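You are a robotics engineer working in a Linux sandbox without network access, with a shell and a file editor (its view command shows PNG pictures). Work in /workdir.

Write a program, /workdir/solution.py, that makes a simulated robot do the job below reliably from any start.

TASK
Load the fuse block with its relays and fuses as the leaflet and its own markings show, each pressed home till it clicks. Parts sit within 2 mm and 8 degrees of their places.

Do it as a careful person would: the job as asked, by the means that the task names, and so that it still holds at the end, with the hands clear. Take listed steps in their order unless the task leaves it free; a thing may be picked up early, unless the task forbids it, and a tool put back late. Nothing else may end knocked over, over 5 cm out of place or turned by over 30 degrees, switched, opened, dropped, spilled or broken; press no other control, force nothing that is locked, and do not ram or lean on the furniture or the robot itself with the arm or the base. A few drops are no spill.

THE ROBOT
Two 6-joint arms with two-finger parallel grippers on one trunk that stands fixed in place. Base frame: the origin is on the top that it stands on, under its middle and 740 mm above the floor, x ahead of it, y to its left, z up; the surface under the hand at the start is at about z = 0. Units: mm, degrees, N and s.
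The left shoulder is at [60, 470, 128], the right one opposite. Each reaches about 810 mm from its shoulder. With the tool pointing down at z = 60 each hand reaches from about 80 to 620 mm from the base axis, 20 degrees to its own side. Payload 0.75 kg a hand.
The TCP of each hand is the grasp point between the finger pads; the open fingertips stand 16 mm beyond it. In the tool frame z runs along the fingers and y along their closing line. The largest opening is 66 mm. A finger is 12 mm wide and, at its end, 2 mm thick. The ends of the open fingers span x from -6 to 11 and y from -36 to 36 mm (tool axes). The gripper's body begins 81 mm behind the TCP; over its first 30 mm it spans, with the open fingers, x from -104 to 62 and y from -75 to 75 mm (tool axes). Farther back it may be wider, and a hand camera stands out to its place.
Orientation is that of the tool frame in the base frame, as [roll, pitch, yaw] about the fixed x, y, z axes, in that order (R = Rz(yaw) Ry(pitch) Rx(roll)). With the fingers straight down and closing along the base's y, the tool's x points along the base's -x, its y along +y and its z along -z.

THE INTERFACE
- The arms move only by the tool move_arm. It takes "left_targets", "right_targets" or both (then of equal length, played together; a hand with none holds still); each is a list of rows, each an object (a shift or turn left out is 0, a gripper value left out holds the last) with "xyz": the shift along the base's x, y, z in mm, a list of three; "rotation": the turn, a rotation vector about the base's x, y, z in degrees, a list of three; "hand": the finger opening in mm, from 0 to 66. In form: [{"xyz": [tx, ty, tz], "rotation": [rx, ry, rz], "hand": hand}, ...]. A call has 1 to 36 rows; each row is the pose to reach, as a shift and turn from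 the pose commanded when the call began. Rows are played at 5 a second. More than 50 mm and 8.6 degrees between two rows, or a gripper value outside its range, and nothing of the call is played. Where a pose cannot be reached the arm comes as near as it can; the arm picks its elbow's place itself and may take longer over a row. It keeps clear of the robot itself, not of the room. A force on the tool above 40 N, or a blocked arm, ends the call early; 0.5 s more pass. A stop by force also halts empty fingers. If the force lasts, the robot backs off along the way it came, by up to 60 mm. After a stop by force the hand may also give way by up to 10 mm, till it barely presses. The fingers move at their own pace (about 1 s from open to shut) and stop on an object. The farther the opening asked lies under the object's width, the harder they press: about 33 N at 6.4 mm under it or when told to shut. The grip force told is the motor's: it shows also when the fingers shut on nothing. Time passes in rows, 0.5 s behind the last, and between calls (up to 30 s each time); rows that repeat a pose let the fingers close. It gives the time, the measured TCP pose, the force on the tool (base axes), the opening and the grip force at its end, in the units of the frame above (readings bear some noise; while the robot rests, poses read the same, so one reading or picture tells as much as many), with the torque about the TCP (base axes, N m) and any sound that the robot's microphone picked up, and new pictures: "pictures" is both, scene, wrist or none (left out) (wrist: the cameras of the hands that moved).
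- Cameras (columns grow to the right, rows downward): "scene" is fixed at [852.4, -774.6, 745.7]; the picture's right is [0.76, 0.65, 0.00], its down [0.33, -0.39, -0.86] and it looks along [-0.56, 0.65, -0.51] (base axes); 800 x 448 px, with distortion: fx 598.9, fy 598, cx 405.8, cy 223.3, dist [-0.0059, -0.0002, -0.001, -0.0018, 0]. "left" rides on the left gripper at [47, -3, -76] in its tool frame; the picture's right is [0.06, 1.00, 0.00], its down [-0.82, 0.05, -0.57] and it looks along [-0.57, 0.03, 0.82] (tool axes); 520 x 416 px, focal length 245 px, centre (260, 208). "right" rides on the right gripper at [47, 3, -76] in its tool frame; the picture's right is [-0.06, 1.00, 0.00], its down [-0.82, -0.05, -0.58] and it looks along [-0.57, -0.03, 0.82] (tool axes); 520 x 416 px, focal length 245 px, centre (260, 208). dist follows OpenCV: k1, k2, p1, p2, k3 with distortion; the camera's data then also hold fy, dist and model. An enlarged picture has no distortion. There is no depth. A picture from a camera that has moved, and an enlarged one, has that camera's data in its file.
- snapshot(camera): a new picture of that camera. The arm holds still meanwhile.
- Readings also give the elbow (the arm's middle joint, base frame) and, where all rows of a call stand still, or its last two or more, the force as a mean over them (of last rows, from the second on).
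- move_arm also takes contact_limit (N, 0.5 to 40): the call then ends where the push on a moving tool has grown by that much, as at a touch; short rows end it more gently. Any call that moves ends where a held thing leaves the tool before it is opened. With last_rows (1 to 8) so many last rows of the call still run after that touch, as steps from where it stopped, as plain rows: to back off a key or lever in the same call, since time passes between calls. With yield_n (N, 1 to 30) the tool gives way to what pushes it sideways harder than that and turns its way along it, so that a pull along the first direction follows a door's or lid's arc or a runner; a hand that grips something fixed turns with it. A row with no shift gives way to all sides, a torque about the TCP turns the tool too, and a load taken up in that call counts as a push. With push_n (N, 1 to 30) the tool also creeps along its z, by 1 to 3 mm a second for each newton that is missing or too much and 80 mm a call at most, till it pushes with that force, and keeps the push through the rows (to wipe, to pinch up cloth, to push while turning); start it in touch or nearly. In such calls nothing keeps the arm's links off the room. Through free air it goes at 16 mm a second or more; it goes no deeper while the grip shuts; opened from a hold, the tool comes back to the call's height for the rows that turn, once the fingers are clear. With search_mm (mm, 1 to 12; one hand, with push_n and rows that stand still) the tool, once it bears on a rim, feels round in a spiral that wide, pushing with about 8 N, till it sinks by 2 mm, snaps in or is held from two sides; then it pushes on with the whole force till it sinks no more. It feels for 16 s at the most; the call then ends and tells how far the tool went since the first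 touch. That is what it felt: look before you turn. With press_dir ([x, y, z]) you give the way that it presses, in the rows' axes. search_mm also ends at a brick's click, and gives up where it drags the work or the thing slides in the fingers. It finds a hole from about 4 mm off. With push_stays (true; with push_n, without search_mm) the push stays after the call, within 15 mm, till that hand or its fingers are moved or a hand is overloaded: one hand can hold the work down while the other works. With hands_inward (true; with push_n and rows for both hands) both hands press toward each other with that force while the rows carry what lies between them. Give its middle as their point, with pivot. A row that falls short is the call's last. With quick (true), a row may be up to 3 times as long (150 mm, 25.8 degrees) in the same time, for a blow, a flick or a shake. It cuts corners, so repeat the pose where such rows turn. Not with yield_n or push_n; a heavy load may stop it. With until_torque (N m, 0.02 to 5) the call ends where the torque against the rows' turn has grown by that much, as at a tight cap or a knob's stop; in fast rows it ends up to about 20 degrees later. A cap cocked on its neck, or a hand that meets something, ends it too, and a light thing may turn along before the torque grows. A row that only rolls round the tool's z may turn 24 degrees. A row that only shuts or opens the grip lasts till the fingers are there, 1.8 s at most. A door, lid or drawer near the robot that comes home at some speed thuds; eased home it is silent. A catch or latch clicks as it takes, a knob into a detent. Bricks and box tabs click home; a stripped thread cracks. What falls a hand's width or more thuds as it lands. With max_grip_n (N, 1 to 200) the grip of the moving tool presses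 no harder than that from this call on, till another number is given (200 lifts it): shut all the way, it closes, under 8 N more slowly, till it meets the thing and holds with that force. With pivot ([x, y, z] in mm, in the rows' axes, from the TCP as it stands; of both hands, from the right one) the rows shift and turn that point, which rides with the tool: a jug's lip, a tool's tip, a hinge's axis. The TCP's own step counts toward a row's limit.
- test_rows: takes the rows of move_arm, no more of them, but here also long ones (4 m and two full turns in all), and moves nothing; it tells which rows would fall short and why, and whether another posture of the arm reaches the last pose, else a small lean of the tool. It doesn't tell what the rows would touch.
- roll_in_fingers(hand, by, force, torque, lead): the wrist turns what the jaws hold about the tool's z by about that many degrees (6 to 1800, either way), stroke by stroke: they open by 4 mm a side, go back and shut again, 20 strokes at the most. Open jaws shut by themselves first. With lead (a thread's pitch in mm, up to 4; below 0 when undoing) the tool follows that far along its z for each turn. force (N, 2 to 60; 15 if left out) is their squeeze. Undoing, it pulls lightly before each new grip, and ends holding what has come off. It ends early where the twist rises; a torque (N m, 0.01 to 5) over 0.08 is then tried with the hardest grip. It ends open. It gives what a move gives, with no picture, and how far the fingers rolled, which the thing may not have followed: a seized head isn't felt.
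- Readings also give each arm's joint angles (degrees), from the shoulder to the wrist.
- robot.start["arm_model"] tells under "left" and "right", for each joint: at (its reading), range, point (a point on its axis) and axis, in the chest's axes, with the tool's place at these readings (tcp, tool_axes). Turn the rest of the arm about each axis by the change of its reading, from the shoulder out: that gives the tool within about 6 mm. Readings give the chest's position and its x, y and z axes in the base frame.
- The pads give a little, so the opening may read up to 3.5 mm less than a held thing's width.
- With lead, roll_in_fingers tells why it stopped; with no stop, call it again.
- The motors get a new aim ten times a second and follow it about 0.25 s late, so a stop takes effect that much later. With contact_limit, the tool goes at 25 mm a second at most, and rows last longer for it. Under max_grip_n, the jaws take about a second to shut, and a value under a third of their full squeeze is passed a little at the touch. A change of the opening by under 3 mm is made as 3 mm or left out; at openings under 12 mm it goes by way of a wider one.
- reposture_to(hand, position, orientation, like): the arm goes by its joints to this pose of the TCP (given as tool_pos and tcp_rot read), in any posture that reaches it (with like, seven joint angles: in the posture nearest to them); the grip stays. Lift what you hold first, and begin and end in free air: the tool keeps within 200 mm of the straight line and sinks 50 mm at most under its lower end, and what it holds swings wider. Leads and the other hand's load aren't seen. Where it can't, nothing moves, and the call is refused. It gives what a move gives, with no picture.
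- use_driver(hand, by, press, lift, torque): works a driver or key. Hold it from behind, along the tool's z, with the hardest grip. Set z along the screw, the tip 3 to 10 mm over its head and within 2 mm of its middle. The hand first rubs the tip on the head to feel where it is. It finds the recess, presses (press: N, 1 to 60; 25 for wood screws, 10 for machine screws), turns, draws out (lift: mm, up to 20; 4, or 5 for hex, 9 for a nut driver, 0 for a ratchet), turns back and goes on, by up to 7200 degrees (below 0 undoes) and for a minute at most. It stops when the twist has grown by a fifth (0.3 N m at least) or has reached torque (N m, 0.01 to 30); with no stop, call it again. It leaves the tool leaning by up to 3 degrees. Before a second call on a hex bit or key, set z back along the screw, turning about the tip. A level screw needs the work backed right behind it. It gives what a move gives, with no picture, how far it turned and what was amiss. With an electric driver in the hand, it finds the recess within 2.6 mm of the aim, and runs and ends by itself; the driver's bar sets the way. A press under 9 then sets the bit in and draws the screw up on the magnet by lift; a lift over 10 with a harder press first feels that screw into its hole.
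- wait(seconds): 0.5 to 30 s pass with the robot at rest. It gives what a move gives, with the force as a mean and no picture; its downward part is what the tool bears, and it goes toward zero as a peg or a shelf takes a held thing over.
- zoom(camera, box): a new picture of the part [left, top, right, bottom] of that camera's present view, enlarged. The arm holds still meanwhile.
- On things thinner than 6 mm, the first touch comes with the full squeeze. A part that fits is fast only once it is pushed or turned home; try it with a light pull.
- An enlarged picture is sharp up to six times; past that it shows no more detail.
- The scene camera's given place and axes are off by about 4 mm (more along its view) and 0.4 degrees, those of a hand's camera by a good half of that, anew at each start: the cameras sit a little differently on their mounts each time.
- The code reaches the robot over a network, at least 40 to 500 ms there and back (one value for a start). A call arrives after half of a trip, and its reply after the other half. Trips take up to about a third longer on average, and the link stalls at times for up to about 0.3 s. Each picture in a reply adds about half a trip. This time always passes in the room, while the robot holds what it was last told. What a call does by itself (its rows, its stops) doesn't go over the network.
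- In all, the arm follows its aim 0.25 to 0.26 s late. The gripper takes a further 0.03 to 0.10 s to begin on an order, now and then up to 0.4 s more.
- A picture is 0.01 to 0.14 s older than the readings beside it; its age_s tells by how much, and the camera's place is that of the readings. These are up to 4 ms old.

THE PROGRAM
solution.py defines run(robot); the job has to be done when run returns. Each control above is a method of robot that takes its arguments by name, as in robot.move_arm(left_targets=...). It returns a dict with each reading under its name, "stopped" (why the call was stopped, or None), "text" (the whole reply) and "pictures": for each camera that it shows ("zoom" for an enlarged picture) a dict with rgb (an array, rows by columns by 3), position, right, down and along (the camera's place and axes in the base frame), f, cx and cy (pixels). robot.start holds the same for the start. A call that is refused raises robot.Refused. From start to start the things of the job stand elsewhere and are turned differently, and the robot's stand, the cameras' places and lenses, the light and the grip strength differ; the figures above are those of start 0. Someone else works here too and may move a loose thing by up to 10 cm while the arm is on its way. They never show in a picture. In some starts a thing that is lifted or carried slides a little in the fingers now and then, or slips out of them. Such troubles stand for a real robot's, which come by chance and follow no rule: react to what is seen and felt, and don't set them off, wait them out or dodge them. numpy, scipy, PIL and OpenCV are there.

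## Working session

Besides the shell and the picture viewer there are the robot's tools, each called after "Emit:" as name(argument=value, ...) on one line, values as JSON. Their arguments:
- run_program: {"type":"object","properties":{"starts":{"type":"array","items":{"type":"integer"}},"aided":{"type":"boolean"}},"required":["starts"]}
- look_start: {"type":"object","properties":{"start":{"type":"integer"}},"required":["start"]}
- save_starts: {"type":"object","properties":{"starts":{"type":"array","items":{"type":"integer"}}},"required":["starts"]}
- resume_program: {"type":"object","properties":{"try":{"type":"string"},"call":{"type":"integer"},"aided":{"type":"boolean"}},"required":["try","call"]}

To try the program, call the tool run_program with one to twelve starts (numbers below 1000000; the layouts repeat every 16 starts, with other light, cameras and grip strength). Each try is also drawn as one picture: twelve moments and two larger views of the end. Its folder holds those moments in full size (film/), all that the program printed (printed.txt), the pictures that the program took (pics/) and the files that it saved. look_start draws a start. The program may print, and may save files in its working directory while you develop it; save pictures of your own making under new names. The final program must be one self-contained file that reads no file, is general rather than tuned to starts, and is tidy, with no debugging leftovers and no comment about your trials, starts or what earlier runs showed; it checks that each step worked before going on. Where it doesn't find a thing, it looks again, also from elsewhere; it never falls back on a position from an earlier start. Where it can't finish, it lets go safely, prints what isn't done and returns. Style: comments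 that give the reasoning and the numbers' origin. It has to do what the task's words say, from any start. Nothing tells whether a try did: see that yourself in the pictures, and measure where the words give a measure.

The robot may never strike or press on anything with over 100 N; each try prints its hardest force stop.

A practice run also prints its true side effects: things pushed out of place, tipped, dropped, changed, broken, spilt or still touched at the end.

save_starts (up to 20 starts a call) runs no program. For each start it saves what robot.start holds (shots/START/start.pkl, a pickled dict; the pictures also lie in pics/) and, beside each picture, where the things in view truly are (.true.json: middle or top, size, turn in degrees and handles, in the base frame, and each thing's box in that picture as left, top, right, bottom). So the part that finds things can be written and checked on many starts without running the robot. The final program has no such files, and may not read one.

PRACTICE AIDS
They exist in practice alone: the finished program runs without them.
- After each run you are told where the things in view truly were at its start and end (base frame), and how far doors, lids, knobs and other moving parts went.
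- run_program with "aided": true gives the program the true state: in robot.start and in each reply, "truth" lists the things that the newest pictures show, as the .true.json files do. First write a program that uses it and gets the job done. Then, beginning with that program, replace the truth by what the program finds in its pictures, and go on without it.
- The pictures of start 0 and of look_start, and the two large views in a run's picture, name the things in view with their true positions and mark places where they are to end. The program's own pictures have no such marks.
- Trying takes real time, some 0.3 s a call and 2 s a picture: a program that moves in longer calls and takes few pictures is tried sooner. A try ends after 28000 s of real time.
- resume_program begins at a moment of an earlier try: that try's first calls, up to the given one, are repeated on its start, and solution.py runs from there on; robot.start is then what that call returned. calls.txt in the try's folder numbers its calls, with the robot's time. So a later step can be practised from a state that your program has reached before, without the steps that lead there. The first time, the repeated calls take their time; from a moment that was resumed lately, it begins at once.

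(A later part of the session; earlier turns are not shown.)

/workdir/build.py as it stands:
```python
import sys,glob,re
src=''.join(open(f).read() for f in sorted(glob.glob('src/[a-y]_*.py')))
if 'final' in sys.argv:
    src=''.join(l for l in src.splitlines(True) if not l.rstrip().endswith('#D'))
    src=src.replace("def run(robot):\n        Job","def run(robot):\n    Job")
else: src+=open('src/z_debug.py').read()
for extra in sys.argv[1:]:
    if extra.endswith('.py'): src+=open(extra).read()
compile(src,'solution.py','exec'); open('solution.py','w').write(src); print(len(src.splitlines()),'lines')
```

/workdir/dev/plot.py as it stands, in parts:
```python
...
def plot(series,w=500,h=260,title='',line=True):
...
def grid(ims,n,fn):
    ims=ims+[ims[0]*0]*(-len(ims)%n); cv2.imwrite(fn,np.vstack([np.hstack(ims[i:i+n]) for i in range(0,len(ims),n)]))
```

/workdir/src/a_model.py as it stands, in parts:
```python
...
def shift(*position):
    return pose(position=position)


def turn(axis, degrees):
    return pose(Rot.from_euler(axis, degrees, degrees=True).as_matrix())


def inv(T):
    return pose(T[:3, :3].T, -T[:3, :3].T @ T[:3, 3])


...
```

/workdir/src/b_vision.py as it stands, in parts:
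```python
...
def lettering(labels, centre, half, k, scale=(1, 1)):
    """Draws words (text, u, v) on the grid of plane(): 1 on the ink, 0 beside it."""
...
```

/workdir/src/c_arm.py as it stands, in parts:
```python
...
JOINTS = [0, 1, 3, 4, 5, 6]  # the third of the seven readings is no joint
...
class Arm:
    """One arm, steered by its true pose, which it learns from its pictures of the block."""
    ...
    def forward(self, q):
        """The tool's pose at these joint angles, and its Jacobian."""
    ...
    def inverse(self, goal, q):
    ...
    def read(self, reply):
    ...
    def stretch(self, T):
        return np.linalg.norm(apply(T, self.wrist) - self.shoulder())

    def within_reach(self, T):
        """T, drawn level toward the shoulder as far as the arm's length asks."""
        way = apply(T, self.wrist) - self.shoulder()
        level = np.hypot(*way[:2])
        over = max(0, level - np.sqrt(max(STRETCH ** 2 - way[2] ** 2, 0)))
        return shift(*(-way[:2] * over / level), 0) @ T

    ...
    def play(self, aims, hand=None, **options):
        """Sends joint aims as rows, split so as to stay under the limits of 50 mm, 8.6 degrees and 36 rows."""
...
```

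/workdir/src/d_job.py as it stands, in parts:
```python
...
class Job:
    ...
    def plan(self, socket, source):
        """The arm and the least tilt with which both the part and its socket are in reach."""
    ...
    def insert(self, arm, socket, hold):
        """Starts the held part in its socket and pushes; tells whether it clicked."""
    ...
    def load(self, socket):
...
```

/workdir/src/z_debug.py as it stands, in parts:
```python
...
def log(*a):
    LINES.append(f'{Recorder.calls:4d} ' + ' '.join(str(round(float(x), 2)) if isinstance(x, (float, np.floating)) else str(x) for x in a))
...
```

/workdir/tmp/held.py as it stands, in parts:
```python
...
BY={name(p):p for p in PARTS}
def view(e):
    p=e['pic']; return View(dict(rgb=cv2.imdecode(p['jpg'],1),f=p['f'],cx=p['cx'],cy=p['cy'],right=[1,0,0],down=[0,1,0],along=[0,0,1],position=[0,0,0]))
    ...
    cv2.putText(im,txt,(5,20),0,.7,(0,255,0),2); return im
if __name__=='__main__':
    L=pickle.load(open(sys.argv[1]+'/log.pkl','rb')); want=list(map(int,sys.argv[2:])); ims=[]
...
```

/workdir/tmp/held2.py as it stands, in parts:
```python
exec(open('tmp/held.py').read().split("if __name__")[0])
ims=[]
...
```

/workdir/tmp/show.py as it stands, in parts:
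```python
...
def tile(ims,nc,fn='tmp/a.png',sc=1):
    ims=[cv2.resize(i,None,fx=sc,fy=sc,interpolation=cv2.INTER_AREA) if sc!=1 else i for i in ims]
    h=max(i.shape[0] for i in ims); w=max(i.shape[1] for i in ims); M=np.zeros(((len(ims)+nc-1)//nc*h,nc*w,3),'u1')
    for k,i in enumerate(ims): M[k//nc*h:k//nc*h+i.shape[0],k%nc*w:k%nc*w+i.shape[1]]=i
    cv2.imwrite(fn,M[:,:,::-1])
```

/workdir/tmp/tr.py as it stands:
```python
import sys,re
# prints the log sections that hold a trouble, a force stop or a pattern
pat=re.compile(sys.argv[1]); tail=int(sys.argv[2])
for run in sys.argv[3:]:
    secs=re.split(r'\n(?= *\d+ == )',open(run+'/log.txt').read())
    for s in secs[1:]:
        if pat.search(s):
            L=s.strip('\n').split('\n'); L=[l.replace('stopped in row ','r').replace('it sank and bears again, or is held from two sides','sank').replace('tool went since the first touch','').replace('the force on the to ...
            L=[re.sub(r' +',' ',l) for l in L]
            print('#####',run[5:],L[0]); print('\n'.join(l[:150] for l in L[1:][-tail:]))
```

View /workdir/tmp/a.png

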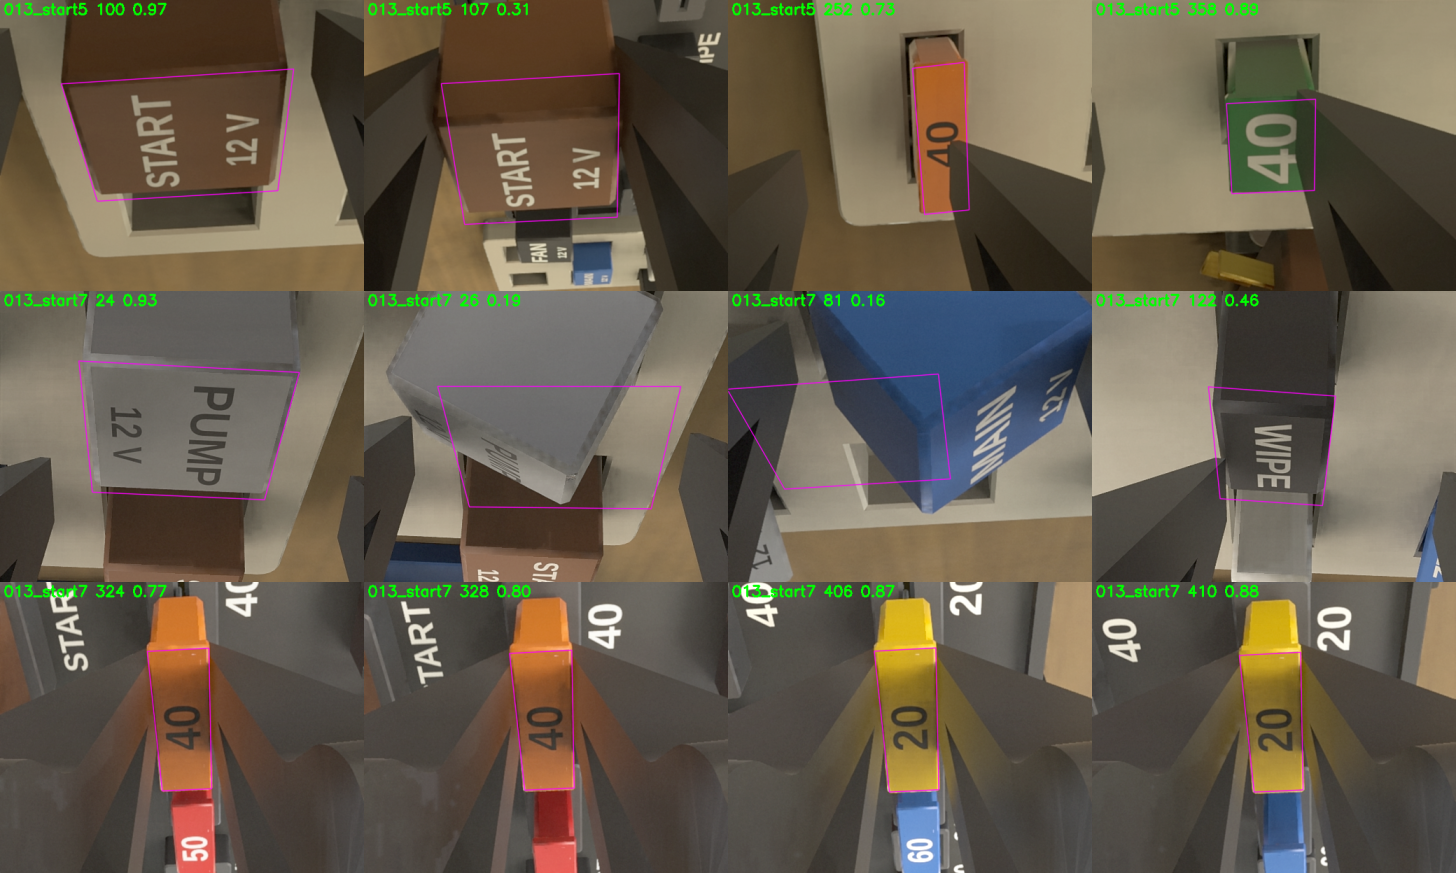

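```bash
cd /workdir && ls runs/005_start4 runs/006_start2 runs/007_start0; wc -l dev/*.py; sed -n 1,60p dev/exp1.py | cut -c1-220; python tmp/tr.py TROUBLE 9 runs/013_start8 runs/013_start10
```

```text
runs/005_start4:
calls.txt
film
film.png
log.pkl
pics
printed.txt
solution.py

runs/006_start2:
calls.txt
film
film.png
log.pkl
pics
printed.txt
solution.py

runs/007_start0:
calls.txt
film
film.png
log.pkl
pics
printed.txt
solution.py
   72 dev/arm1.py
   38 dev/base0.py
   32 dev/exp0.py
   74 dev/exp1.py
   28 dev/exp2.py
   16 dev/exp_push.py
   21 dev/kin.py
   16 dev/plot.py
  111 dev/vis0.py
   28 dev/world.py
  436 total
PARTS={'black cube':('FAN',1.06,1,(-277,20),(-93,50)),'grey cube':('PUMP',.825,-1,(-277,70),(-31,50)),'blue cube':('MAIN',.83,1,(-223,20),(31,50)),'brown cube':('START',.83,1,(-223,70),(93,50)),
'white micro':('HORN',.66,-1,(-223,-30),(-96,-1)),'green micro':('FOG',.79,1,(-277,-80),(-48,-1)),'black micro':('WIPE',.66,1,(-277,-30),(0,-1)),
'red maxi':('50',.83,1,(223,35),(50,-1)),'orange maxi':('40',.83,-1,(223,75),(98,-1)),'blue maxi':('60',.83,1,(277,75),(50,-49)),'yellow maxi':('20',.83,-1,(277,35),(98,-49)),
'pink cart':('30',.96,-1,(223,-45),(-104,-49)),'green cart':('40',.96,1,(223,-5),(-80,-49)),'blue cart':('20',.96,1,(223,-85),(-56,-49)),'red cart':('50',.96,1,(277,-5),(-32,-49)),'yellow cart':('60',.96,-1,(277,-85),(-8
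KIND={'cube':dict(top=40.2,size=(28,28,37),dv=3.7,mouth=46),'micro':dict(top=40.2,size=(23,15.5,37),dv=.7,mouth=46),'maxi':dict(top=36.1,size=(29,9,33),dv=.7,mouth=46),'cart':dict(top=37.1,size=(14,12,27),dv=.7,mouth=42)
def part_marks(n,at,split=False):
    t,sc,pol=PARTS[n][:3]; kd=KIND[n.split()[1]]; h,xs=WORDS.get(t,NUMBER); out=[]
    for a,b in ([(xs[0],-xs[0])] if not split else [(xs[0],xs[len(xs)//2]),(xs[len(xs)//2],-xs[0])]):
        half=np.array([(b-a)/2+.6,h/2+.8])*sc; half=np.round(half*K)/K
        out.append((np.array(at)+[(a+b)/2*sc,kd['dv'],0],half,pol*cv2.GaussianBlur(lettering([(t,0,0)],((a+b)/2,0),half/sc,K*sc),(0,0),.3*K)))
    return out
def tray_marks(names): return [m for n in names for m in part_marks(n,(*PARTS[n][3],KIND[n.split()[1]]['top']))]
def block_truth(robot):
    t={t['name']:t for t in robot.start['truth']}['black cube relay']
    return shift(*t['centre'][:2],0)@turn('z',t['yaw'])@shift(277,-20,0)
def see_block(A,first=False,tag='block',**kw):
    V=A.look(tag=tag,**kw); T=inv(A.camera())
    if first: T=coarse(V,T)[1]
    r=register(V,T)
    if r is None: print('no block'); return None
    old=A.tool(); A.learn(inv(r[0])); LOG[-1]['fit']=inv(r[0]); print(tag,r[1],round(r[2],2),'corr',(A.tool()-old)[:3,3]); return V
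def see_tray(A,names,tag='tray'):
    V=A.look(tag=tag); r=register(V,inv(A.camera()),(12,6,3,1.5,1),(8,8,8,.03,.03,.03),tray_marks(names))
    if r is None: print('no tray'); return None
    old=A.tool(); A.learn(inv(r[0])); LOG[-1]['fit']=inv(r[0]); print(tag,r[1],round(r[2],2),'corr',(A.tool()-old)[:3,3]); return V
def box_at(A,X,half):
    Xc=apply(inv(A.camera()),X); c=Xc[:2]/Xc[2]*245+[260,208]; w=max(44,half/Xc[2]*245*1.25); c=np.clip(c,[w,.8*w],[520-w,416-.8*w]); return [c[0]-w,c[1]-.8*w,c[0]+w,c[1]+.8*w]
def tilt_for(A,p):
    for t in range(0,50,5):
        T=shift(*p)@A.down(t)
        if np.linalg.norm(apply(T,[0,0,-200])-A.pt[1])<575: return t
    return 45
def run(robot):
    np.set_printoptions(precision=2,suppress=True,linewidth=200)
    B=block_truth(robot); LOG.append(dict(kind='start',r=robot.start,B=B))
    arms=[Arm(robot,s,B) for s in ('left','right')]
    try:
        for A,sg in zip(arms,(1,-1)):
            T=B@A.tool(); T[:3,3]=[T[0,3],T[1,3]+60*sg,230]; T2=T.copy(); T2[:3,3]=[300,380*sg,230]; A.park=inv(B)@T2
            A.go(inv(B)@T,A.park); A.park=shift(*A.park[:3,3])@A.down(0); A.go(A.park)
        left=list(PARTS)
        for A in sorted(arms,key=lambda a:a.sg):
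            p=(A.sg*20,0,150); A.go(shift(*p)@A.down(tilt_for(A,p))); see_block(A,True)
            p=(A.sg*20,0,110); A.go(shift(*p)@A.down(tilt_for(A,p))); see_block(A)
            for n in (['blue cube','black cube','black micro','white micro'] if A.sg<0 else ['green cart','yellow cart','red maxi','yellow maxi']):
                kd=KIND[n.split()[1]]; src=np.array([*PARTS[n][3],kd['top']]); dst=np.array([*PARTS[n][4],kd['mouth']+kd['size'][2]])
                th=tilt_for(A,dst+[0,0,25]); D=A.down(th); print('==',n,th)
                G=shift(0,0,-7)@D@shift(0,0,-9)   # tool in part frame
                up=lambda z,X=src,du=0:shift(*X)@shift(du,0,z)@G
                T=A.tool(); T[2,3]=125
                A.go(T,up(85,du=-A.sg*30),up(60,du=-A.sg*25),hand=kd['size'][1]+16); see_tray(A,left)
                A.look(box_at(A,src-[0,0,6],24),tag='part0',name=n,at=src)
                A.go(up(22)); see_tray(A,left); A.look(box_at(A,src-[0,0,6],24),tag='part1',name=n,at=src)
                A.go(up(0)); print('miss',A.miss[:3],np.degrees(A.miss[3:])); see_tray(A,left); bx=box_at(A,src-[0,0,8],26); A.look(bx,tag='part2',name=n,at=src)
                hold=inv(A.tool())@shift(*src)
                A.play([A.aim]*3,hand=0); print('gap',A.gap,A.last[A.side+'_grasp_force'],A.force); left.remove(n)
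                see_tray(A,left,'closed'); A.look(bx,tag='part3',name=n,at=src)
                A.go(shift(0,0,20)@A.tool(),up(80),then=(0,0,1)); print('gap',A.gap); A.look(bx,tag='held',name=n,hold=hold)
                A.go(shift(*dst)@shift(0,0,35)@inv(hold),shift(*dst)@shift(0,0,8)@inv(hold)); see_block(A)
                for it in range(3):
##### 013_start8  19 == brown cube relay START left 18
 94 deck 5 [ 0.27 0.23 -0.34] [ 0.04 0.03 -0.07]
 96 press 22 [-6.09 -0.61 25.3 ] [93.14 50.71 89.98]
 97 press 27 [-7.38 -2.5 20.8 ] [93.11 50.69 90.1 ]
 98 press 30 [-9.74 -0.96 33.8 ] [93.11 50.69 90.1 ]
 99 press 30 [-1.34 0.73 32.6 ] [93.11 50.69 90.1 ]
 103 deck 5 [-0.26 -0.15 0.04] [-0.02 0.04 -0.03]
 104 part 0.96 [92.4 49.96 74.78] [-0.42 0.09 0.41]
 104 result brown cube relay START clicked False proud 1.48
 104 TROUBLE it would not click home
##### 013_start8  439 == green cartridge fuse 40 right 0
 443 grip miss [ 4.79 -1.74 30.92]
 445 part 0.95 [222.83 -4.4 38.38] [-0.07 -0.13 -0.04]
 445 grip miss [ 0.72 1.65 24.38]
 447 part 0.94 [222.78 -4.14 38.21] [-0.21 0.16 0.15]
 447 grip miss [ 0.36 -1.68 0.06]
 449 part 0.86 [221.92 -8.29 37.83] [3. 1.24 1.03]
 449 grip miss [-4.12 7.52 10.7 ]
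 451 part 0.22 [225.49 -3. 54.86] [0.39 0.12 9.21]
 451 TROUBLE it is not where it was seen
##### 013_start10  19 == brown cube relay START left 28
 90 press 22 [-5.61 0.21 18.8 ] [94.6 51.31 94.51]
 91 press 27 [-8.21 -0.62 20.1 ] [96.99 51.72 94.42]
 92 press 30 [-10.58 -1.06 30.8 ] [98.56 52.06 94.13]
 93 press 30 [-5.3 0.27 31.8 ] [98.56 52.02 94.16]
 97 deck 5 [-0.05 0.04 -0.16] [ 0.01 0.04 -0.02]
 98 part 0.97 [92.26 49.85 74.8 ] [-0.1 0.33 -0.17]
 98 result brown cube relay START clicked False proud 1.5
 98 TROUBLE it would not click home
 101 move miss [ -3.27 1.24 -15.46] [ 0.02 -0.04 -0.22 0.34 -0.89 0.18] [ 0. 1.3 -0.5 -0.15 0.3 0.12]
##### 013_start10  501 == yellow cartridge fuse 60 right 0
 509 part 0.94 [276.92 -83.82 38.16] [-0.4 -0.04 0.25]
 509 grip miss [ 0.22 2.82 31.93]
 510 ! ["right hand out of reach, approached as far as the arm can: row 5 (row 5: the arm would meet the robot's body; short by 7.0 mm and 0.0 degrees
 511 part 0.94 [276.92 -83.82 38.17] [-0.39 -0.05 0.26]
 511 grip miss [ 0.22 2.82 31.92]
 512 ! ["right hand out of reach, approached as far as the arm can: row 5 (row 5: the arm would meet the robot's body; short by 8.0 mm and 0.0 degrees
 513 part 0.94 [276.92 -83.64 38.12] [-0.39 -0.16 0.28]
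 513 grip miss [ 0.74 3.64 29.91]
 514 TROUBLE the fingers did not close on it
```

```bash
cd /workdir && cat > dev/exp_loop.py <<'E'

def run(robot):
    import pickle
    out=[]; rng=np.random.default_rng(0)
    arm=Arm(robot,'left')
    def put(T):
        r=robot.reposture_to(hand='left',position=T[:3,3].tolist(),orientation=Rot.from_matrix(T[:3,:3]).as_euler('xyz',degrees=True).tolist())
        arm.read(r); arm.aim=arm.inverse(T,arm.q); print('put',r['t'],(arm.forward(arm.q)[0]-T)[:3,3],np.degrees(arm.aim-arm.q),[l for l in r['text'].split('\n') if not l.startswith(('left_', 'right_', 'chest', 't:'))])
    for k,(x,y,tilt) in enumerate(((200,300,0),(260,60,0),(400,-20,30))):
        T=shift(x,y,150)@turn('z',90)@turn('x',180)@turn('y',-tilt); print('stretch',arm.stretch(T)); put(T)
        a0=arm.aim.copy(); arm.play([a0]); print('still',np.degrees(arm.aim-arm.q)); put(T)
        amp=np.radians([1,3.5,2,1,1.5,1])
        for s in np.r_[np.linspace(0,1,9),np.linspace(1,-1,17),np.linspace(-1,1,17)]:
            arm.play([a0+amp*s]); out.append((k,'stair',arm.aim.copy(),arm.q.copy(),arm.force))
        # straight moves of random size, eased, with no lead
        for i in range(50):
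            d=rng.normal(0,1,3)*rng.choice([5,15,30]); d[2]=abs(d[2])*rng.choice([-1,1]); goal=arm.inverse(arm.within_reach(shift(*np.clip(d,-40,40))@T),arm.q); st=arm.aim.copy(); qs=arm.q.copy()
            n=rng.choice([2,8]); arm.play([goal+(st-goal)*(1-j/n)**1.7 for j in range(1,n+1)]+[goal,goal]); out.append((k,'move',arm.aim.copy(),arm.q.copy(),arm.force,qs,n))
    pickle.dump(out,open('out.pkl','wb'))
E
python build.py dev/exp_loop.py
cat > tmp/near.py <<'E'
import json,glob,numpy as np
for s in range(16):
    f=glob.glob(f'shots/{s}/pics/*scene*.true.json')[0]; d=json.load(open(f)); d=d if isinstance(d,list) else d.get('things',d)
    P=np.array([t.get('centre',t.get('middle'))[:2] for t in d]); 
    print(s,'min dist to bases',[round(np.hypot(*(P-[60,470*g]).T).min()) for g in(1,-1)],'min x',round(P[:,0].min()),'max x',round(P[:,0].max()),end=' | ')
E
python tmp/near.py
```

```text
947 lines
0 min dist to bases [209, 179] min x 77 max x 245 | 1 min dist to bases [176, 213] min x 68 max x 252 | 2 min dist to bases [248, 149] min x 102 max x 265 | 3 min dist to bases [218, 174] min x 63 max x 263 | 4 min dist to bases [257, 171] min x 106 max x 323 | 5 min dist to bases [405, 158] min x 210 max x 428 | 6 min dist to bases [401, 179] min x 230 max x 431 | 7 min dist to bases [372, 199] min x 244 max x 415 | 8 min dist to bases [235, 166] min x 75 max x 284 | 9 min dist to bases [202, 194] min x 81 max x 240 | 10 min dist to bases [273, 134] min x 75 max x 287 | 11 min dist to bases [236, 179] min x 100 max x 309 | 12 min dist to bases [249, 150] min x 96 max x 274 | 13 min dist to bases [362, 208] min x 240 max x 415 | 14 min dist to bases [266, 132] min x 63 max x 274 | 15 min dist to bases [174, 215] min x 51 max x 214 | 
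```

Emit:
run_program(starts=[7])

```text
start 7: the program ran to its end; ended at 447 s after 288 calls; force stops 0; side effects: none; picture: runs/014_start7/film.png
truly, at the start (base frame, mm): black cube relay middle [365.0, 158.0, 22.0], turned -92.0 degrees; grey cube relay middle [415.0, 156.0, 22.0], turned -92.0 degrees; blue cube relay middle [363.0, 104.0, 22.0], turned -92.0 degrees; brown cube relay middle [413.0, 102.0, 22.0], turned -92.0 degrees; white micro relay middle [313.0, 105.0, 22.0], turned -92.0 degrees; green micro relay middle [265.0, 160.0, 22.0], turned -92.0 degrees; black micro relay middle [315.0, 159.0, 22.0], turned -92.0 degrees; red maxi fuse middle [366.0, -343.0, 20.0], turned -92.0 degrees; orange maxi fuse middle [406.0, -344.0, 20.0], turned -92.0 degrees; yellow maxi fuse middle [364.0, -397.0, 20.0], turned -92.0 degrees; blue maxi fuse middle [404.0, -398.0, 20.0], turned -92.0 degrees; pink cartridge fuse middle [286.0, -340.0, 24.0], turned -92.0 degrees; green cartridge fuse middle [326.0, -341.0, 24.0], turned -92.0 degrees; blue cartridge fuse middle [246.0, -339.0, 24.0], turned -92.0 degrees; red cartridge fuse middle [324.0, -395.0, 24.0], turned -92.0 degrees; yellow cartridge fuse middle [244.0, -393.0, 24.0], turned -92.0 degrees
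truly, at the end (base frame, mm): black cube relay middle [365.0, 158.0, 22.0], turned -92.0 degrees; blue cube relay middle [363.0, 104.0, 22.0], turned -92.0 degrees; brown cube relay middle [413.0, 102.0, 22.0], turned -92.0 degrees; white micro relay middle [313.0, 105.0, 22.0], turned -92.0 degrees; green micro relay middle [265.0, 160.0, 22.0], turned -92.0 degrees; black micro relay middle [315.0, 159.0, 22.0], turned -92.0 degrees; red maxi fuse middle [366.0, -343.0, 20.0], turned -92.0 degrees; orange maxi fuse middle [406.0, -344.0, 20.0], turned -92.0 degrees; yellow maxi fuse middle [364.0, -397.0, 20.0], turned -92.0 degrees; blue maxi fuse middle [404.0, -398.0, 20.0], turned -92.0 degrees; pink cartridge fuse middle [286.0, -340.0, 24.0], turned -92.0 degrees; green cartridge fuse middle [326.0, -341.0, 24.0], turned -92.0 degrees; blue cartridge fuse middle [246.0, -339.0, 24.0], turned -92.0 degrees; red cartridge fuse middle [324.0, -395.0, 24.0], turned -92.0 degrees; yellow cartridge fuse middle [244.0, -393.0, 24.0], turned -92.0 degrees; pink cartridge fuse middle [284.0, -394.0, 24.0], turned -92.0 degrees
stretch 312.67225519048765
put 2.7 [-0.  -1.  -4.5] [-0.16 -1.42  0.19 -0.   -0.19 -0.17] []
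still [-0.17 -1.33  0.14 -0.   -0.23 -0.18]
put 4.5 [-0.3 -0.7 -4.4] [-0.17 -1.33  0.14 -0.   -0.23 -0.18] []
stretch 507.3995225747771
put 151.0 [-0.3  3.9 -5.9] [ 0.22  0.06 -1.23 -0.1   0.46  0.14] []
still [ 0.2  -0.09 -0.94 -0.1   0.32  0.11]
put 152.8 [-0.1  3.1 -5.6] [ 0.2  -0.09 -0.94 -0.1   0.32  0.11] []
stretch 553.1063766470965
put 304.3 [-3.6  3.6 -9.9] [-0.15 -0.35 -0.74  0.54 -0.75 -0.2 ] []
still [-0.15 -0.5  -0.55  0.31 -0.59 -0.11]
put 306.1 [-3.2  2.3 -9.7] [-0.15 -0.5  -0.55  0.31 -0.59 -0.11] []
```

```bash
cd /workdir && cat > tmp/loop.py <<'E'
import pickle,sys,numpy as np
sys.path.insert(0,'dev'); from plot import plot,grid
D=pickle.load(open('runs/014_start7/out.pkl','rb')); ims=[]
for j in range(6):
    S=[]
    for k in range(3):
        d=[x for x in D if x[0]==k and x[1]=='stair']; a=np.degrees([x[2][j] for x in d]); q=np.degrees([x[3][j] for x in d]); S.append((a-a[0],q-a[0]))
    ims.append(plot(S,title=f'joint {j}: q vs aim',h=330))
for j in range(6):
    S=[]
    for k in range(3):
        d=[x for x in D if x[0]==k and x[1]=='move']; dq=np.degrees([x[3][j]-x[5][j] for x in d]); e=np.degrees([x[2][j]-x[3][j] for x in d]); S.append((np.clip(dq,-5,5),e))
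    ims.append(plot(S,title=f'joint {j}: aim-q vs dq',line=False,h=330))
grid(ims,3,'tmp/a.png')
E
python tmp/loop.py
```

```text
(no output)
```

View /workdir/tmp/a.png

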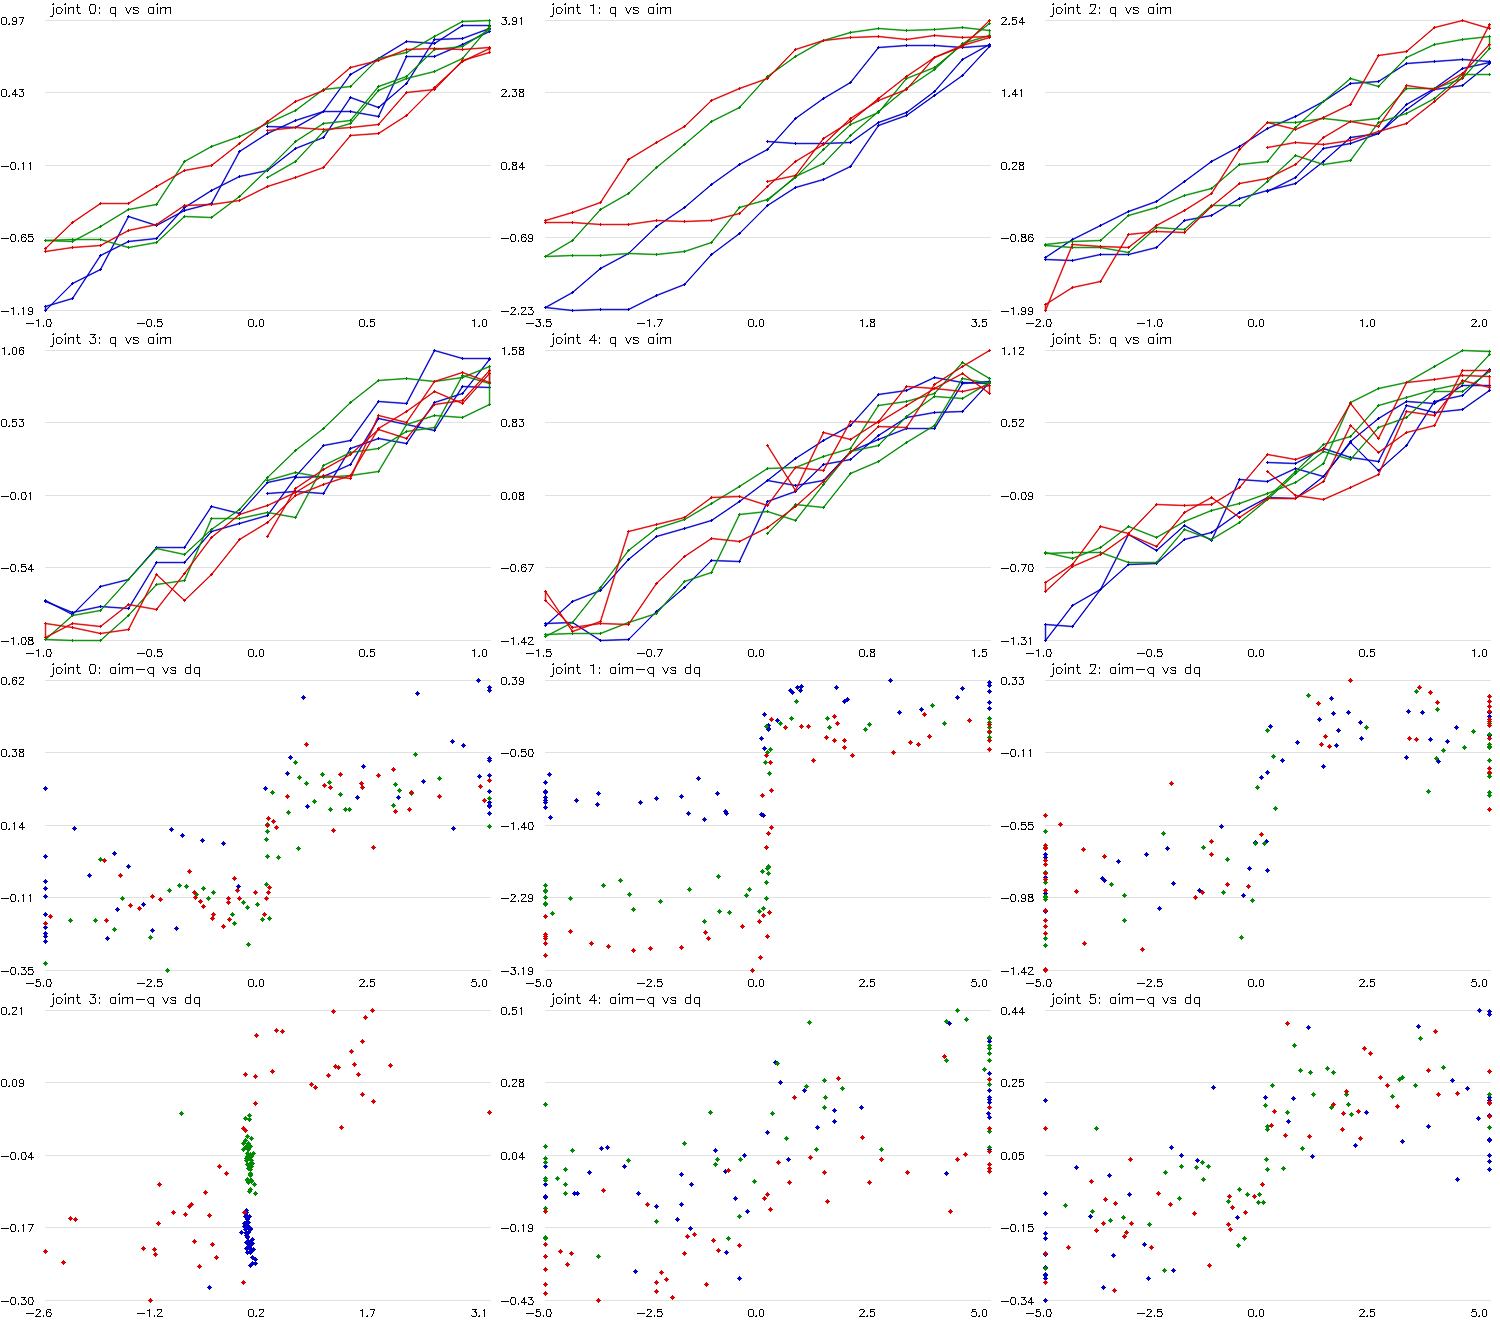

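```bash
cd /workdir && cat > tmp/loop2.py <<'E'
import pickle,sys,numpy as np,glob
exec(''.join(open(f).read() for f in sorted(glob.glob('src/[a-c]_*.py'))))
np.set_printoptions(precision=2,suppress=True,linewidth=200)
sys.path.insert(0,'dev'); from plot import plot,grid
class R: start=pickle.load(open('shots/7/start.pkl','rb'))
arm=Arm(R,'left')
D=pickle.load(open('runs/014_start7/out.pkl','rb')); ims=[]
for k in range(3):
    d=[x for x in D if x[0]==k and x[1]=='stair'][9:]
    A=np.array([arm.forward(x[2])[0][:3,3] for x in d]); Q=np.array([arm.forward(x[3])[0][:3,3] for x in d])
    ims.append(plot([(np.arange(len(d)),(Q-A)[:,i]) for i in range(2)],title=f'{k} xy error along stair',h=300))
    if k==0:
        for a,q,x in list(zip(A,Q,d))[17:]: print(a,q-a,np.degrees(x[2]-x[3]))
for k in range(3):
    d=[x for x in D if x[0]==k and x[1]=='move']; dq=np.degrees([x[3]-x[5] for x in d]); e=np.degrees([x[2]-x[3] for x in d]); r=e*np.nan
    for j in range(6):
        for sg in(1,-1):
            m=dq[:,j]*sg>.3
            if m.any(): r[m,j]=e[m,j]-np.median(e[m,j])
    print(k,'sd',np.nanstd(r,0),'slow',np.nanstd(r[[x[6]==8 for x in d]],0)); ok=~np.isnan(r[:,[0,1,2,4,5]]).any(1); print(np.corrcoef(r[ok][:,[0,1,2,4,5]].T))
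    r=np.nan_to_num(r); C=np.array([arm.forward(x[3])[1]@np.radians(rr) for x,rr in zip(d,r)])[ok]; print('cart sd',C[:,:3].std(0),np.degrees(C[:,3:].std(0)))
    ims.append(plot([(np.arange(len(C)),C[:,i]) for i in range(3)],title=f'{k} residual over time',h=300))
grid(ims,3,'tmp/a.png')
E
python tmp/loop2.py
```

```text
[213.42 295.31 174.85] [-2.22  2.59 -9.85] [ 0.17 -1.33 -0.8  -0.2  -0.25  0.18]
[211.83 295.77 171.61] [-0.63  2.13 -6.31] [ 0.23 -0.83 -0.54 -0.   -0.07  0.33]
[210.21 296.26 168.4 ] [ 0.09  0.54 -3.6 ] [ 0.04 -0.42 -0.37  0.08  0.3   0.14]
[208.56 296.79 165.24] [ 1.44 -0.19 -0.44] [ 0.06  0.03 -0.13  0.22  0.48  0.06]
[206.9  297.36 162.11] [ 1.3  -0.56  0.89] [0.16 0.18 0.02 0.   0.38 0.17]
[205.21 297.97 159.02] [0.59 0.33 0.68] [ 0.06  0.38 -0.16  0.13  0.31  0.09]
[203.49 298.61 155.98] [ 0.71 -0.41  0.82] [0.05 0.19 0.01 0.03 0.23 0.16]
[201.76 299.29 152.97] [ 1.34 -0.69  0.73] [0.08 0.18 0.   0.09 0.42 0.11]
[200. 300. 150.] [1.2 0.3 0.7] [ 0.15  0.02  0.12  0.16 -0.02  0.11]
[198.22 300.75 147.07] [ 1.28 -0.85  1.53] [0.11 0.06 0.26 0.   0.07 0.25]
[196.43 301.53 144.19] [1.17 0.17 2.11] [ 0.16  0.34  0.16  0.12 -0.02  0.19]
[194.61 302.35 141.35] [ 0.69 -0.05  2.05] [-0.01  0.5   0.04  0.16  0.12  0.03]
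[192.78 303.21 138.55] [ 1.22 -0.71  1.35] [ 0.18  0.08  0.23 -0.05  0.05  0.39]
[190.92 304.09 135.79] [0.88 0.31 1.21] [0.13 0.29 0.03 0.12 0.05 0.3 ]
[189.06 305.01 133.07] [ 1.04 -0.21  1.23] [-0.07  0.31  0.04  0.28  0.19  0.06]
[187.17 305.96 130.4 ] [ 1.03 -0.56  0.9 ] [ 0.04  0.33 -0.03  0.09  0.37  0.13]
[185.27 306.95 127.78] [ 1.83 -0.55  1.03] [0.1  0.15 0.13 0.22 0.26 0.04]
0 sd [0.14 0.13 0.12 0.   0.12 0.15] slow [0.12 0.14 0.1   nan 0.1  0.11]
[[ 1.    0.21 -0.1   0.1   0.95]
 [ 0.21  1.   -0.34 -0.28  0.24]
 [-0.1  -0.34  1.   -0.55 -0.24]
 [ 0.1  -0.28 -0.55  1.    0.12]
 [ 0.95  0.24 -0.24  0.12  1.  ]]
cart sd [0.5  0.49 0.58] [0.08 0.06 0.05]
1 sd [0.08 0.13 0.18 0.   0.13 0.09] slow [0.05 0.13 0.16  nan 0.13 0.05]
[[ 1.    0.08 -0.1   0.04  0.93]
 [ 0.08  1.   -0.55  0.22  0.09]
 [-0.1  -0.55  1.   -0.8  -0.12]
 [ 0.04  0.22 -0.8   1.    0.1 ]
 [ 0.93  0.09 -0.12  0.1   1.  ]]
cart sd [0.61 0.57 0.89] [0.09 0.04 0.03]
2 sd [0.07 0.15 0.24 0.06 0.12 0.09] slow [0.04 0.12 0.24 0.05 0.1  0.07]
[[ 1.    0.1   0.01 -0.24  0.6 ]
 [ 0.1   1.   -0.84  0.47  0.42]
 [ 0.01 -0.84  1.   -0.67 -0.44]
 [-0.24  0.47 -0.67  1.    0.3 ]
 [ 0.6   0.42 -0.44  0.3   1.  ]]
cart sd [0.68 0.6  0.72] [0.08 0.08 0.05]
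numpy/lib/_nanfunctions_impl.py:2015: RuntimeWarning: Degrees of freedom <= 0 for slice.
  var = nanvar(a, axis=axis, dtype=dtype, out=out, ddof=ddof,
```

View /workdir/tmp/a.png

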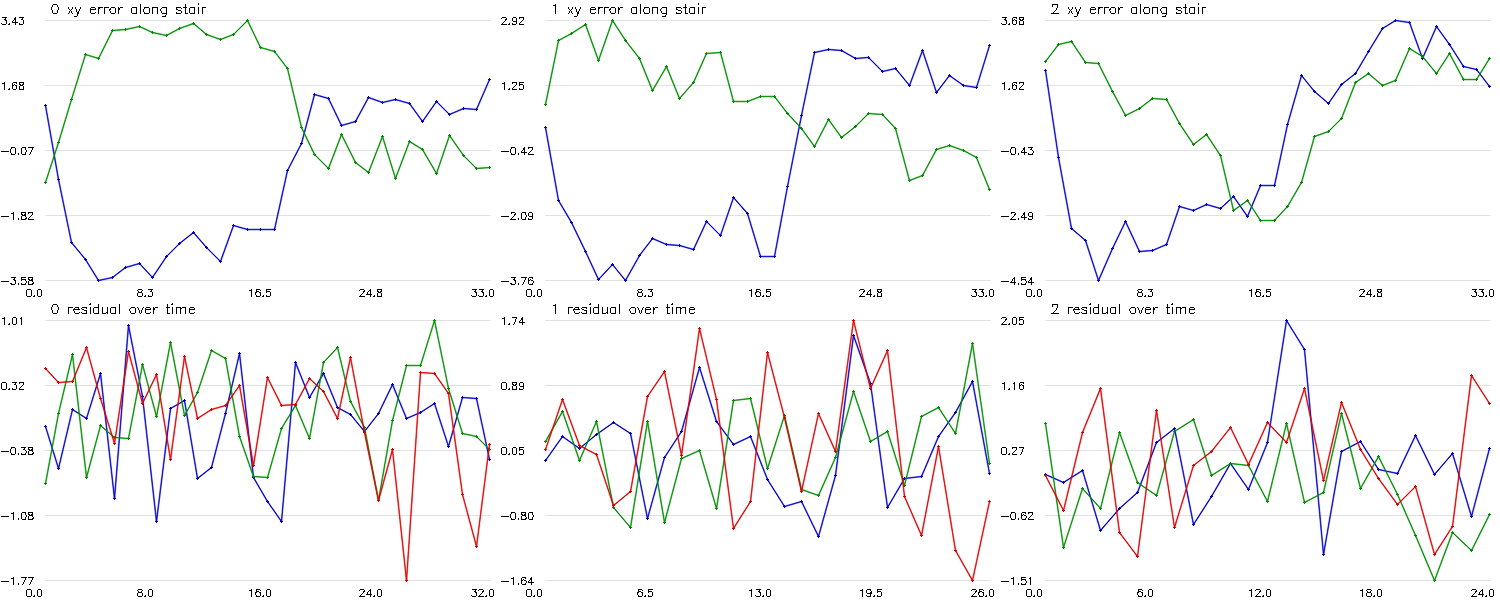

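```bash
cd /workdir && cat > tmp/loop3.py <<'E'
import pickle,sys,numpy as np,glob
exec(''.join(open(f).read() for f in sorted(glob.glob('src/[a-c]_*.py'))))
np.set_printoptions(precision=3,suppress=True,linewidth=200)
L=pickle.load(open('runs/013_start2/log.pkl','rb'))
class R: start=L[0]['r']
arm=Arm(R,'right'); d=[];C=[]
for e in L:
    if e['kind']=='move_arm' and 'right_targets' in e['args']:
        arm.read(e['r']); qr=np.radians(e['r']['right_joint angles'])[JOINTS]; d.append(np.degrees(arm.q-qr)); C.append((arm.forward(arm.q)[0]-arm.forward(qr)[0])[:3,3])
print(np.mean(d,0),np.std(d,0),np.std(C,0))
class R: start=pickle.load(open('shots/7/start.pkl','rb'))
arm=Arm(R,'left')
D=pickle.load(open('runs/014_start7/out.pkl','rb'))
A=[];C=[]
for k in range(3):
    d=[x for x in D if x[0]==k and x[1]=='move']; dq=np.degrees([x[3]-x[5] for x in d]); e=np.degrees([x[2]-x[3] for x in d]); r=e*np.nan
    for j in range(6):
        for sg in(1,-1):
            m=dq[:,j]*sg>.3
            if m.any(): r[m,j]=e[m,j]-np.median(e[m,j])
    ok=~np.isnan(r[:,[0,1,2,4,5]]).any(1); r=np.nan_to_num(r)
    C+=list(np.array([arm.forward(x[3])[1]@np.radians(rr) for x,rr in zip(d,r)])[ok][:,:3]); A+=list(np.array([arm.forward(x[2])[0][:3,3] for x in d])[ok])
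A=np.array(A);C=np.array(C)
for i in range(3):
    P=np.arange(.8,12,.002); s=[abs(np.mean((C[:,i]-C[:,i].mean())*np.exp(2j*np.pi*A[:,i]/p)))/C[:,i].std() for p in P]; o=np.argsort(s)[::-1][:1]; print(i,P[o],np.array(s)[o],len(A))
E
python tmp/loop3.py; grep -n . runs/014_start7/calls.txt | sed -n 1,4p
```

```text
[ 0.035  0.063 -0.064  0.003  0.007  0.024] [0.051 0.048 0.06  0.043 0.056 0.061] [0.229 0.194 0.258]
0 [1.218] [0.32] 85
1 [2.29] [0.295] 85
2 [1.87] [0.234] 85
1:1 2.7 s reposture_to
2:2 3.5 s move_arm
3:3 4.5 s reposture_to
4:4 5.3 s move_arm
```

```bash
cd /workdir && python tmp/tr.py "== (orange|yellow) maxi" 200 runs/013_start7 | grep -v "deck\|hover" | awk '!/held/ || n++%3==0' | cut -c1-130 | head -50; for s in 0 2 5 7 8 10; do python tmp/tr.py "== \w+ maxi" 200 runs/013_start$s | awk '/#####/{printf "\n%s %s:",$2,$5; n=0} /held/&&n++==0{printf "%s",$0} /since|the (left|right) :/&&m!=NR{match($0,/: \[[^]]*\]/); printf " went%s",substr($0,RSTART,RLENGTH)}' | cut -c1-220; done
```

```text
##### 013_start7  260 == orange maxi fuse 40 right 0
 261 move miss [-3.89 -0.44 18.27] [ 0.03 1.29 0.77 -1.4 -0.59 0.59] [-0.15 -1.3 0.5 0.15 -0.3 -0.12]
 263 part 0.92 [223.55 74.68 35.76] [ 0.03 0.19 -0.6 ]
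 263 grip miss [-0.42 1.07 25.11]
 265 part 0.92 [223.31 74.52 35.57] [ 0.03 0.21 -0.5 ]
 265 grip miss [ 0.29 0.02 24.53]
 267 part 0.91 [223.73 74.95 35.6 ] [-0.09 0. -0.59]
 267 grip miss [-0.06 -0.76 0.22]
 273 held 0.84 [ 1.97 -0.06 2.91] [ 0.07 -5.37 0.23] SLID
 280 ! r1 (right): sank [reset] ['the right : [-0.5, -3.9, -9.4]'] [-0.78 -0.82 6.8 ] 7.8
 283 held 0.81 [0.3 0.13 0.89] [-0.08 -2.19 -0.19] 
 283 no click, tips [ 4.34 0.13 -4.87]
 284 move miss [-1.36 5.15 11.79] [ 0.41 -0.3 0.57 -0.12 -0.3 0.72] [-0.01 -1.3 -0.5 -0.05 0.3 0.08]
 292 held 0.81 [ 0.02 -0.02 0.02] [-0.01 0.03 0.08] 
 293 ! r1 (right): sank [reset] ['the right : [-0.3, -3.4, -9.9]'] [-0.65 2.08 -2.2 ] 7.8
 296 no click, tips [ 4.17 0.14 -5.76]
 302 held 0.79 [-0.19 -0.03 -0.24] [-0.04 0.56 0.07] 
 311 held 0.79 [-0.04 0.01 -0.05] [-0.01 0.04 -0.02] 
 312 ! r1 (right): sank [reset] ['the right : [-0.9, -3.5, -10.5]'] [ 1.02 -0.87 7. ] 7.8
 315 no click, tips [ 3.57 0.2 -6.79]
 321 held 0.8 [-0.12 -0.02 -0.15] [ 0. 0.15 -0.01] 
 325 ! r1 (right): sank [reset] ['the right : [-0.3, -4.3, -8.4]'] [ 0.32 -0.89 6.3 ] 7.8
 328 no click, tips [ 5.62 0.2 -3.34]
 329 TROUBLE its blades did not find the slots
##### 013_start7  333 == yellow maxi fuse 20 right 0
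 334 move miss [-1.87 3.29 12.36] [ 0.39 0.03 1.5 -1.41 -0.97 1.29] [-0.15 -1.3 0.5 -0.15 -0.3 -0.12]
 336 part 0.94 [277.39 33.76 35.74] [-0.18 0.23 -0.06]
 336 grip miss [-4.2 2.35 44.22]
 338 part 0.95 [277.77 34.18 35.53] [-0.15 0.31 -0.25]
 338 grip miss [-0.11 -1.45 24.08]
 340 part 0.95 [278.31 34.28 36.05] [-0.39 -0.19 -0.15]
 340 grip miss [ 0.25 -1.15 1.52]
 346 held 0.92 [ 1.06 -0.34 2.31] [-0.14 -3.56 -0.03] SLID
 355 held 0.89 [ 0.38 -0.01 0.54] [ 0.02 -1.04 0.04] 
 356 ! r1 (right): sank [reset] ['the right : [0.1, -3.6, -9.9]'] [ 0.21 -0.49 -1.9 ] 7.8
 359 no click, tips [ 4.72 0.04 -5.22]
 365 held 0.9 [-0.15 -0. -0.18] [-0.07 0.32 0.09] 
 369 ! r1 (right): sank [reset] ['the right : [-1.3, -3.7, -8.9]'] [-1.15 -1.93 8.1 ] 7.8
 372 no click, tips [ 3.65 0.11 -5.02]
 375 held 0.88 [ 0.17 -0.04 0.25] [0.01 0.11 0.02] 
 384 held 0.88 [ 0.25 -0.04 0.34] [-0.04 -0.49 0.01] 
 388 ! r1 (right): sank [reset] ['the right : [-0.1, -3.7, -10.2]'] [ 0.64 -1.68 8.8 ] 7.8
 391 no click, tips [ 4.51 0.01 -5.54]
 394 held 0.86 [ 0.18 -0. 0.24] [0.06 0.2 0.02] 
 403 held 0.87 [-0.1 -0.02 -0.12] [ 0.03 -0.04 -0.1 ] 
 407 ! r1 (right): sank [reset] ['the right : [-0.1, -4.5, -8.9]'] [ 1.01 -0.37 8.7 ] 7.8
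 410 no click, tips [ 4.68 0.14 -4.38]
 411 TROUBLE its blades did not find the slots
 415 move miss [-3.14 2.74 11.29] [ 0.03 -0.12 0.22 -0.21 0.58 0.25] [ 0.04 -1.3 -0.5 -0.15 0.3 0.12]

013_start0 red: 234 held 0.94 [-0.54 -0.91 -0.24] [-0.31 1.14 -0.31]  went: [0.0, 0.4, -6.4]
013_start0 blue: 262 held 0.93 [-0.4 -0.27 -0.44] [-0.38 1.16 0.19]  went: [0.0, -0.1, -7.3]
013_start0 orange: 293 held 0.87 [ 0.87 -0.38 2.86] [ 0.04 -4.02 -0.69] SLID went: [-0.4, 2.6, -11.5]
013_start0 yellow: 321 held 0.9 [ 1.21 -0.25 1.84] [-0.11 -3.59 -0.06] SLID went: [-0.7, 1.2, -11.1]

013_start2 red: 231 held 0.87 [-0.03 -1.78 0.77] [ 0.03 -0.53 -0.11]  went: [0.1, 0.0, -6.4]
013_start2 blue: 256 held 0.88 [ 0.55 -2.34 0.29] [0.17 0.28 0.3 ]  went: [0.1, 0.3, -5.7]
013_start2 orange: 281 held 0.84 [ 0.05 -1.73 0.85] [ 0. -0.22 -0.24]  went: [0.0, -0.3, -7.8]
013_start2 yellow: 306 held 0.87 [ 0.12 -1.65 0.54] [ 0.1 -0.88 -0.06]  went: [0.4, -2.0, -6.8]

013_start5 red: 212 held 0.96 [-0.2 2.41 0.32] [-0.22 0.91 -0.35]  went: [0.0, 0.2, -5.7]
013_start5 blue: 237 held 0.96 [ 0.42 2.34 -0.02] [-0.12 1.16 -0.29]  went: [0.1, 0.3, -8.2]
013_start5 orange:
013_start5 yellow: 269 held 0.91 [1.44 1.23 2.14] [-0.08 -3.5 0.27] SLID went: [-0.9, -2.1, -10.9]

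013_start7 red: 210 held 0.93 [-0.74 -0.19 -0.32] [ 0.08 2.47 -0.49]  went: [-0.7, 1.0, -9.3]
013_start7 blue: 248 held 0.94 [-0.37 0.99 -0.1 ] [-0.02 2.34 -0.26]  went: [-0.5, 1.0, -10.3]
013_start7 orange: 273 held 0.84 [ 1.97 -0.06 2.91] [ 0.07 -5.37 0.23] SLID went: [-0.5, -3.9, -9.4] went: [-0.3, -3.4, -9.9] went: [-0.9, -3.5, -10.5] went: [-0.3, -4.3, -8.4]
013_start7 yellow: 346 held 0.92 [ 1.06 -0.34 2.31] [-0.14 -3.56 -0.03] SLID went: [0.1, -3.6, -9.9] went: [-1.3, -3.7, -8.9] went: [-0.1, -3.7, -10.2] went: [-0.1, -4.5, -8.9]

013_start8 red: 286 held 0.94 [-0.44 1.17 -0.67] [-0.21 1.31 -0.09]  went: [-0.1, -0.1, -7.2]
013_start8 blue: 314 held 0.91 [-0.31 1.34 -3.51] [-0.27 -1.39 0.23] SLID went: [0.2, -0.1, -5.9]
013_start8 orange: 345 held 0.8 [0.69 0.77 2.56] [ 0.31 -2.79 -0.12] SLID went: [1.3, -3.5, -9.4] went: [0.6, -3.1, -10.9]
013_start8 yellow: 395 held 0.88 [ 0.07 1.02 -1.51] [ 0.04 -3.13 0.12] SLID went: [0.3, -1.5, -11.3]

013_start10 red: 286 held 0.93 [-0.45 0.65 -0.26] [-0.39 1.6 -0.12]  went: [1.4, 0.1, -5.4]
013_start10 blue: 315 held 0.91 [-0.18 -0.16 0.51] [-0.1 1.25 -0.08]  went: [0.0, -1.3, -3.6]
013_start10 orange: 345 held 0.81 [2.14 0.61 3.98] [-0.03 -5.58 0.04] SLID went: [1.2, -1.0, -11.6]
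013_start10 yellow: 370 held 0.9 [0.87 1.65 1.75] [ 0.01 -4.05 -0.16] SLID went: [1.0, -2.8, -11.3]
```

```bash
cd /workdir && cat > tmp/rect2.py <<'E'
exec(open('tmp/held.py').read().split("if __name__")[0])
ims=[]
for run in sys.argv[1:]:
    L=pickle.load(open('runs/'+run+'/log.pkl','rb')); seen=set()
    for e in L:
        if e['kind']=='held' and e['part'] not in seen and e['part'].split()[0] in('orange','yellow','red') and 'maxi' in e['part']:
            seen.add(e['part']); p=BY[e['part']]; v=view(e); k=16; T=inv(e['mount'])@e['new']
            im=v.plan(T,(0,0,0),(16,6),k,v.rgb)[::-1].copy(); im=np.clip(im*(220/np.percentile(im,97)),0,255).astype('u1')
            ink=lettering([(p.text,0,p.lift)],(0,0),(16,6),k,p.scale)[::-1]
            im[(cv2.Canny((ink*255).astype('u1'),100,200)>0)&(np.indices(ink.shape).sum(0)%3==0)]=(0,255,0); cv2.putText(im,f"{run[4:]} {e['share']:.2f}",(2,14),0,.5,(0,255,255)); ims.append(im)
tile(ims,3,'tmp/a.png',1)
E
python tmp/rect2.py 013_start7 013_start10 013_start2 013_start0
```

```text
(no output)
```

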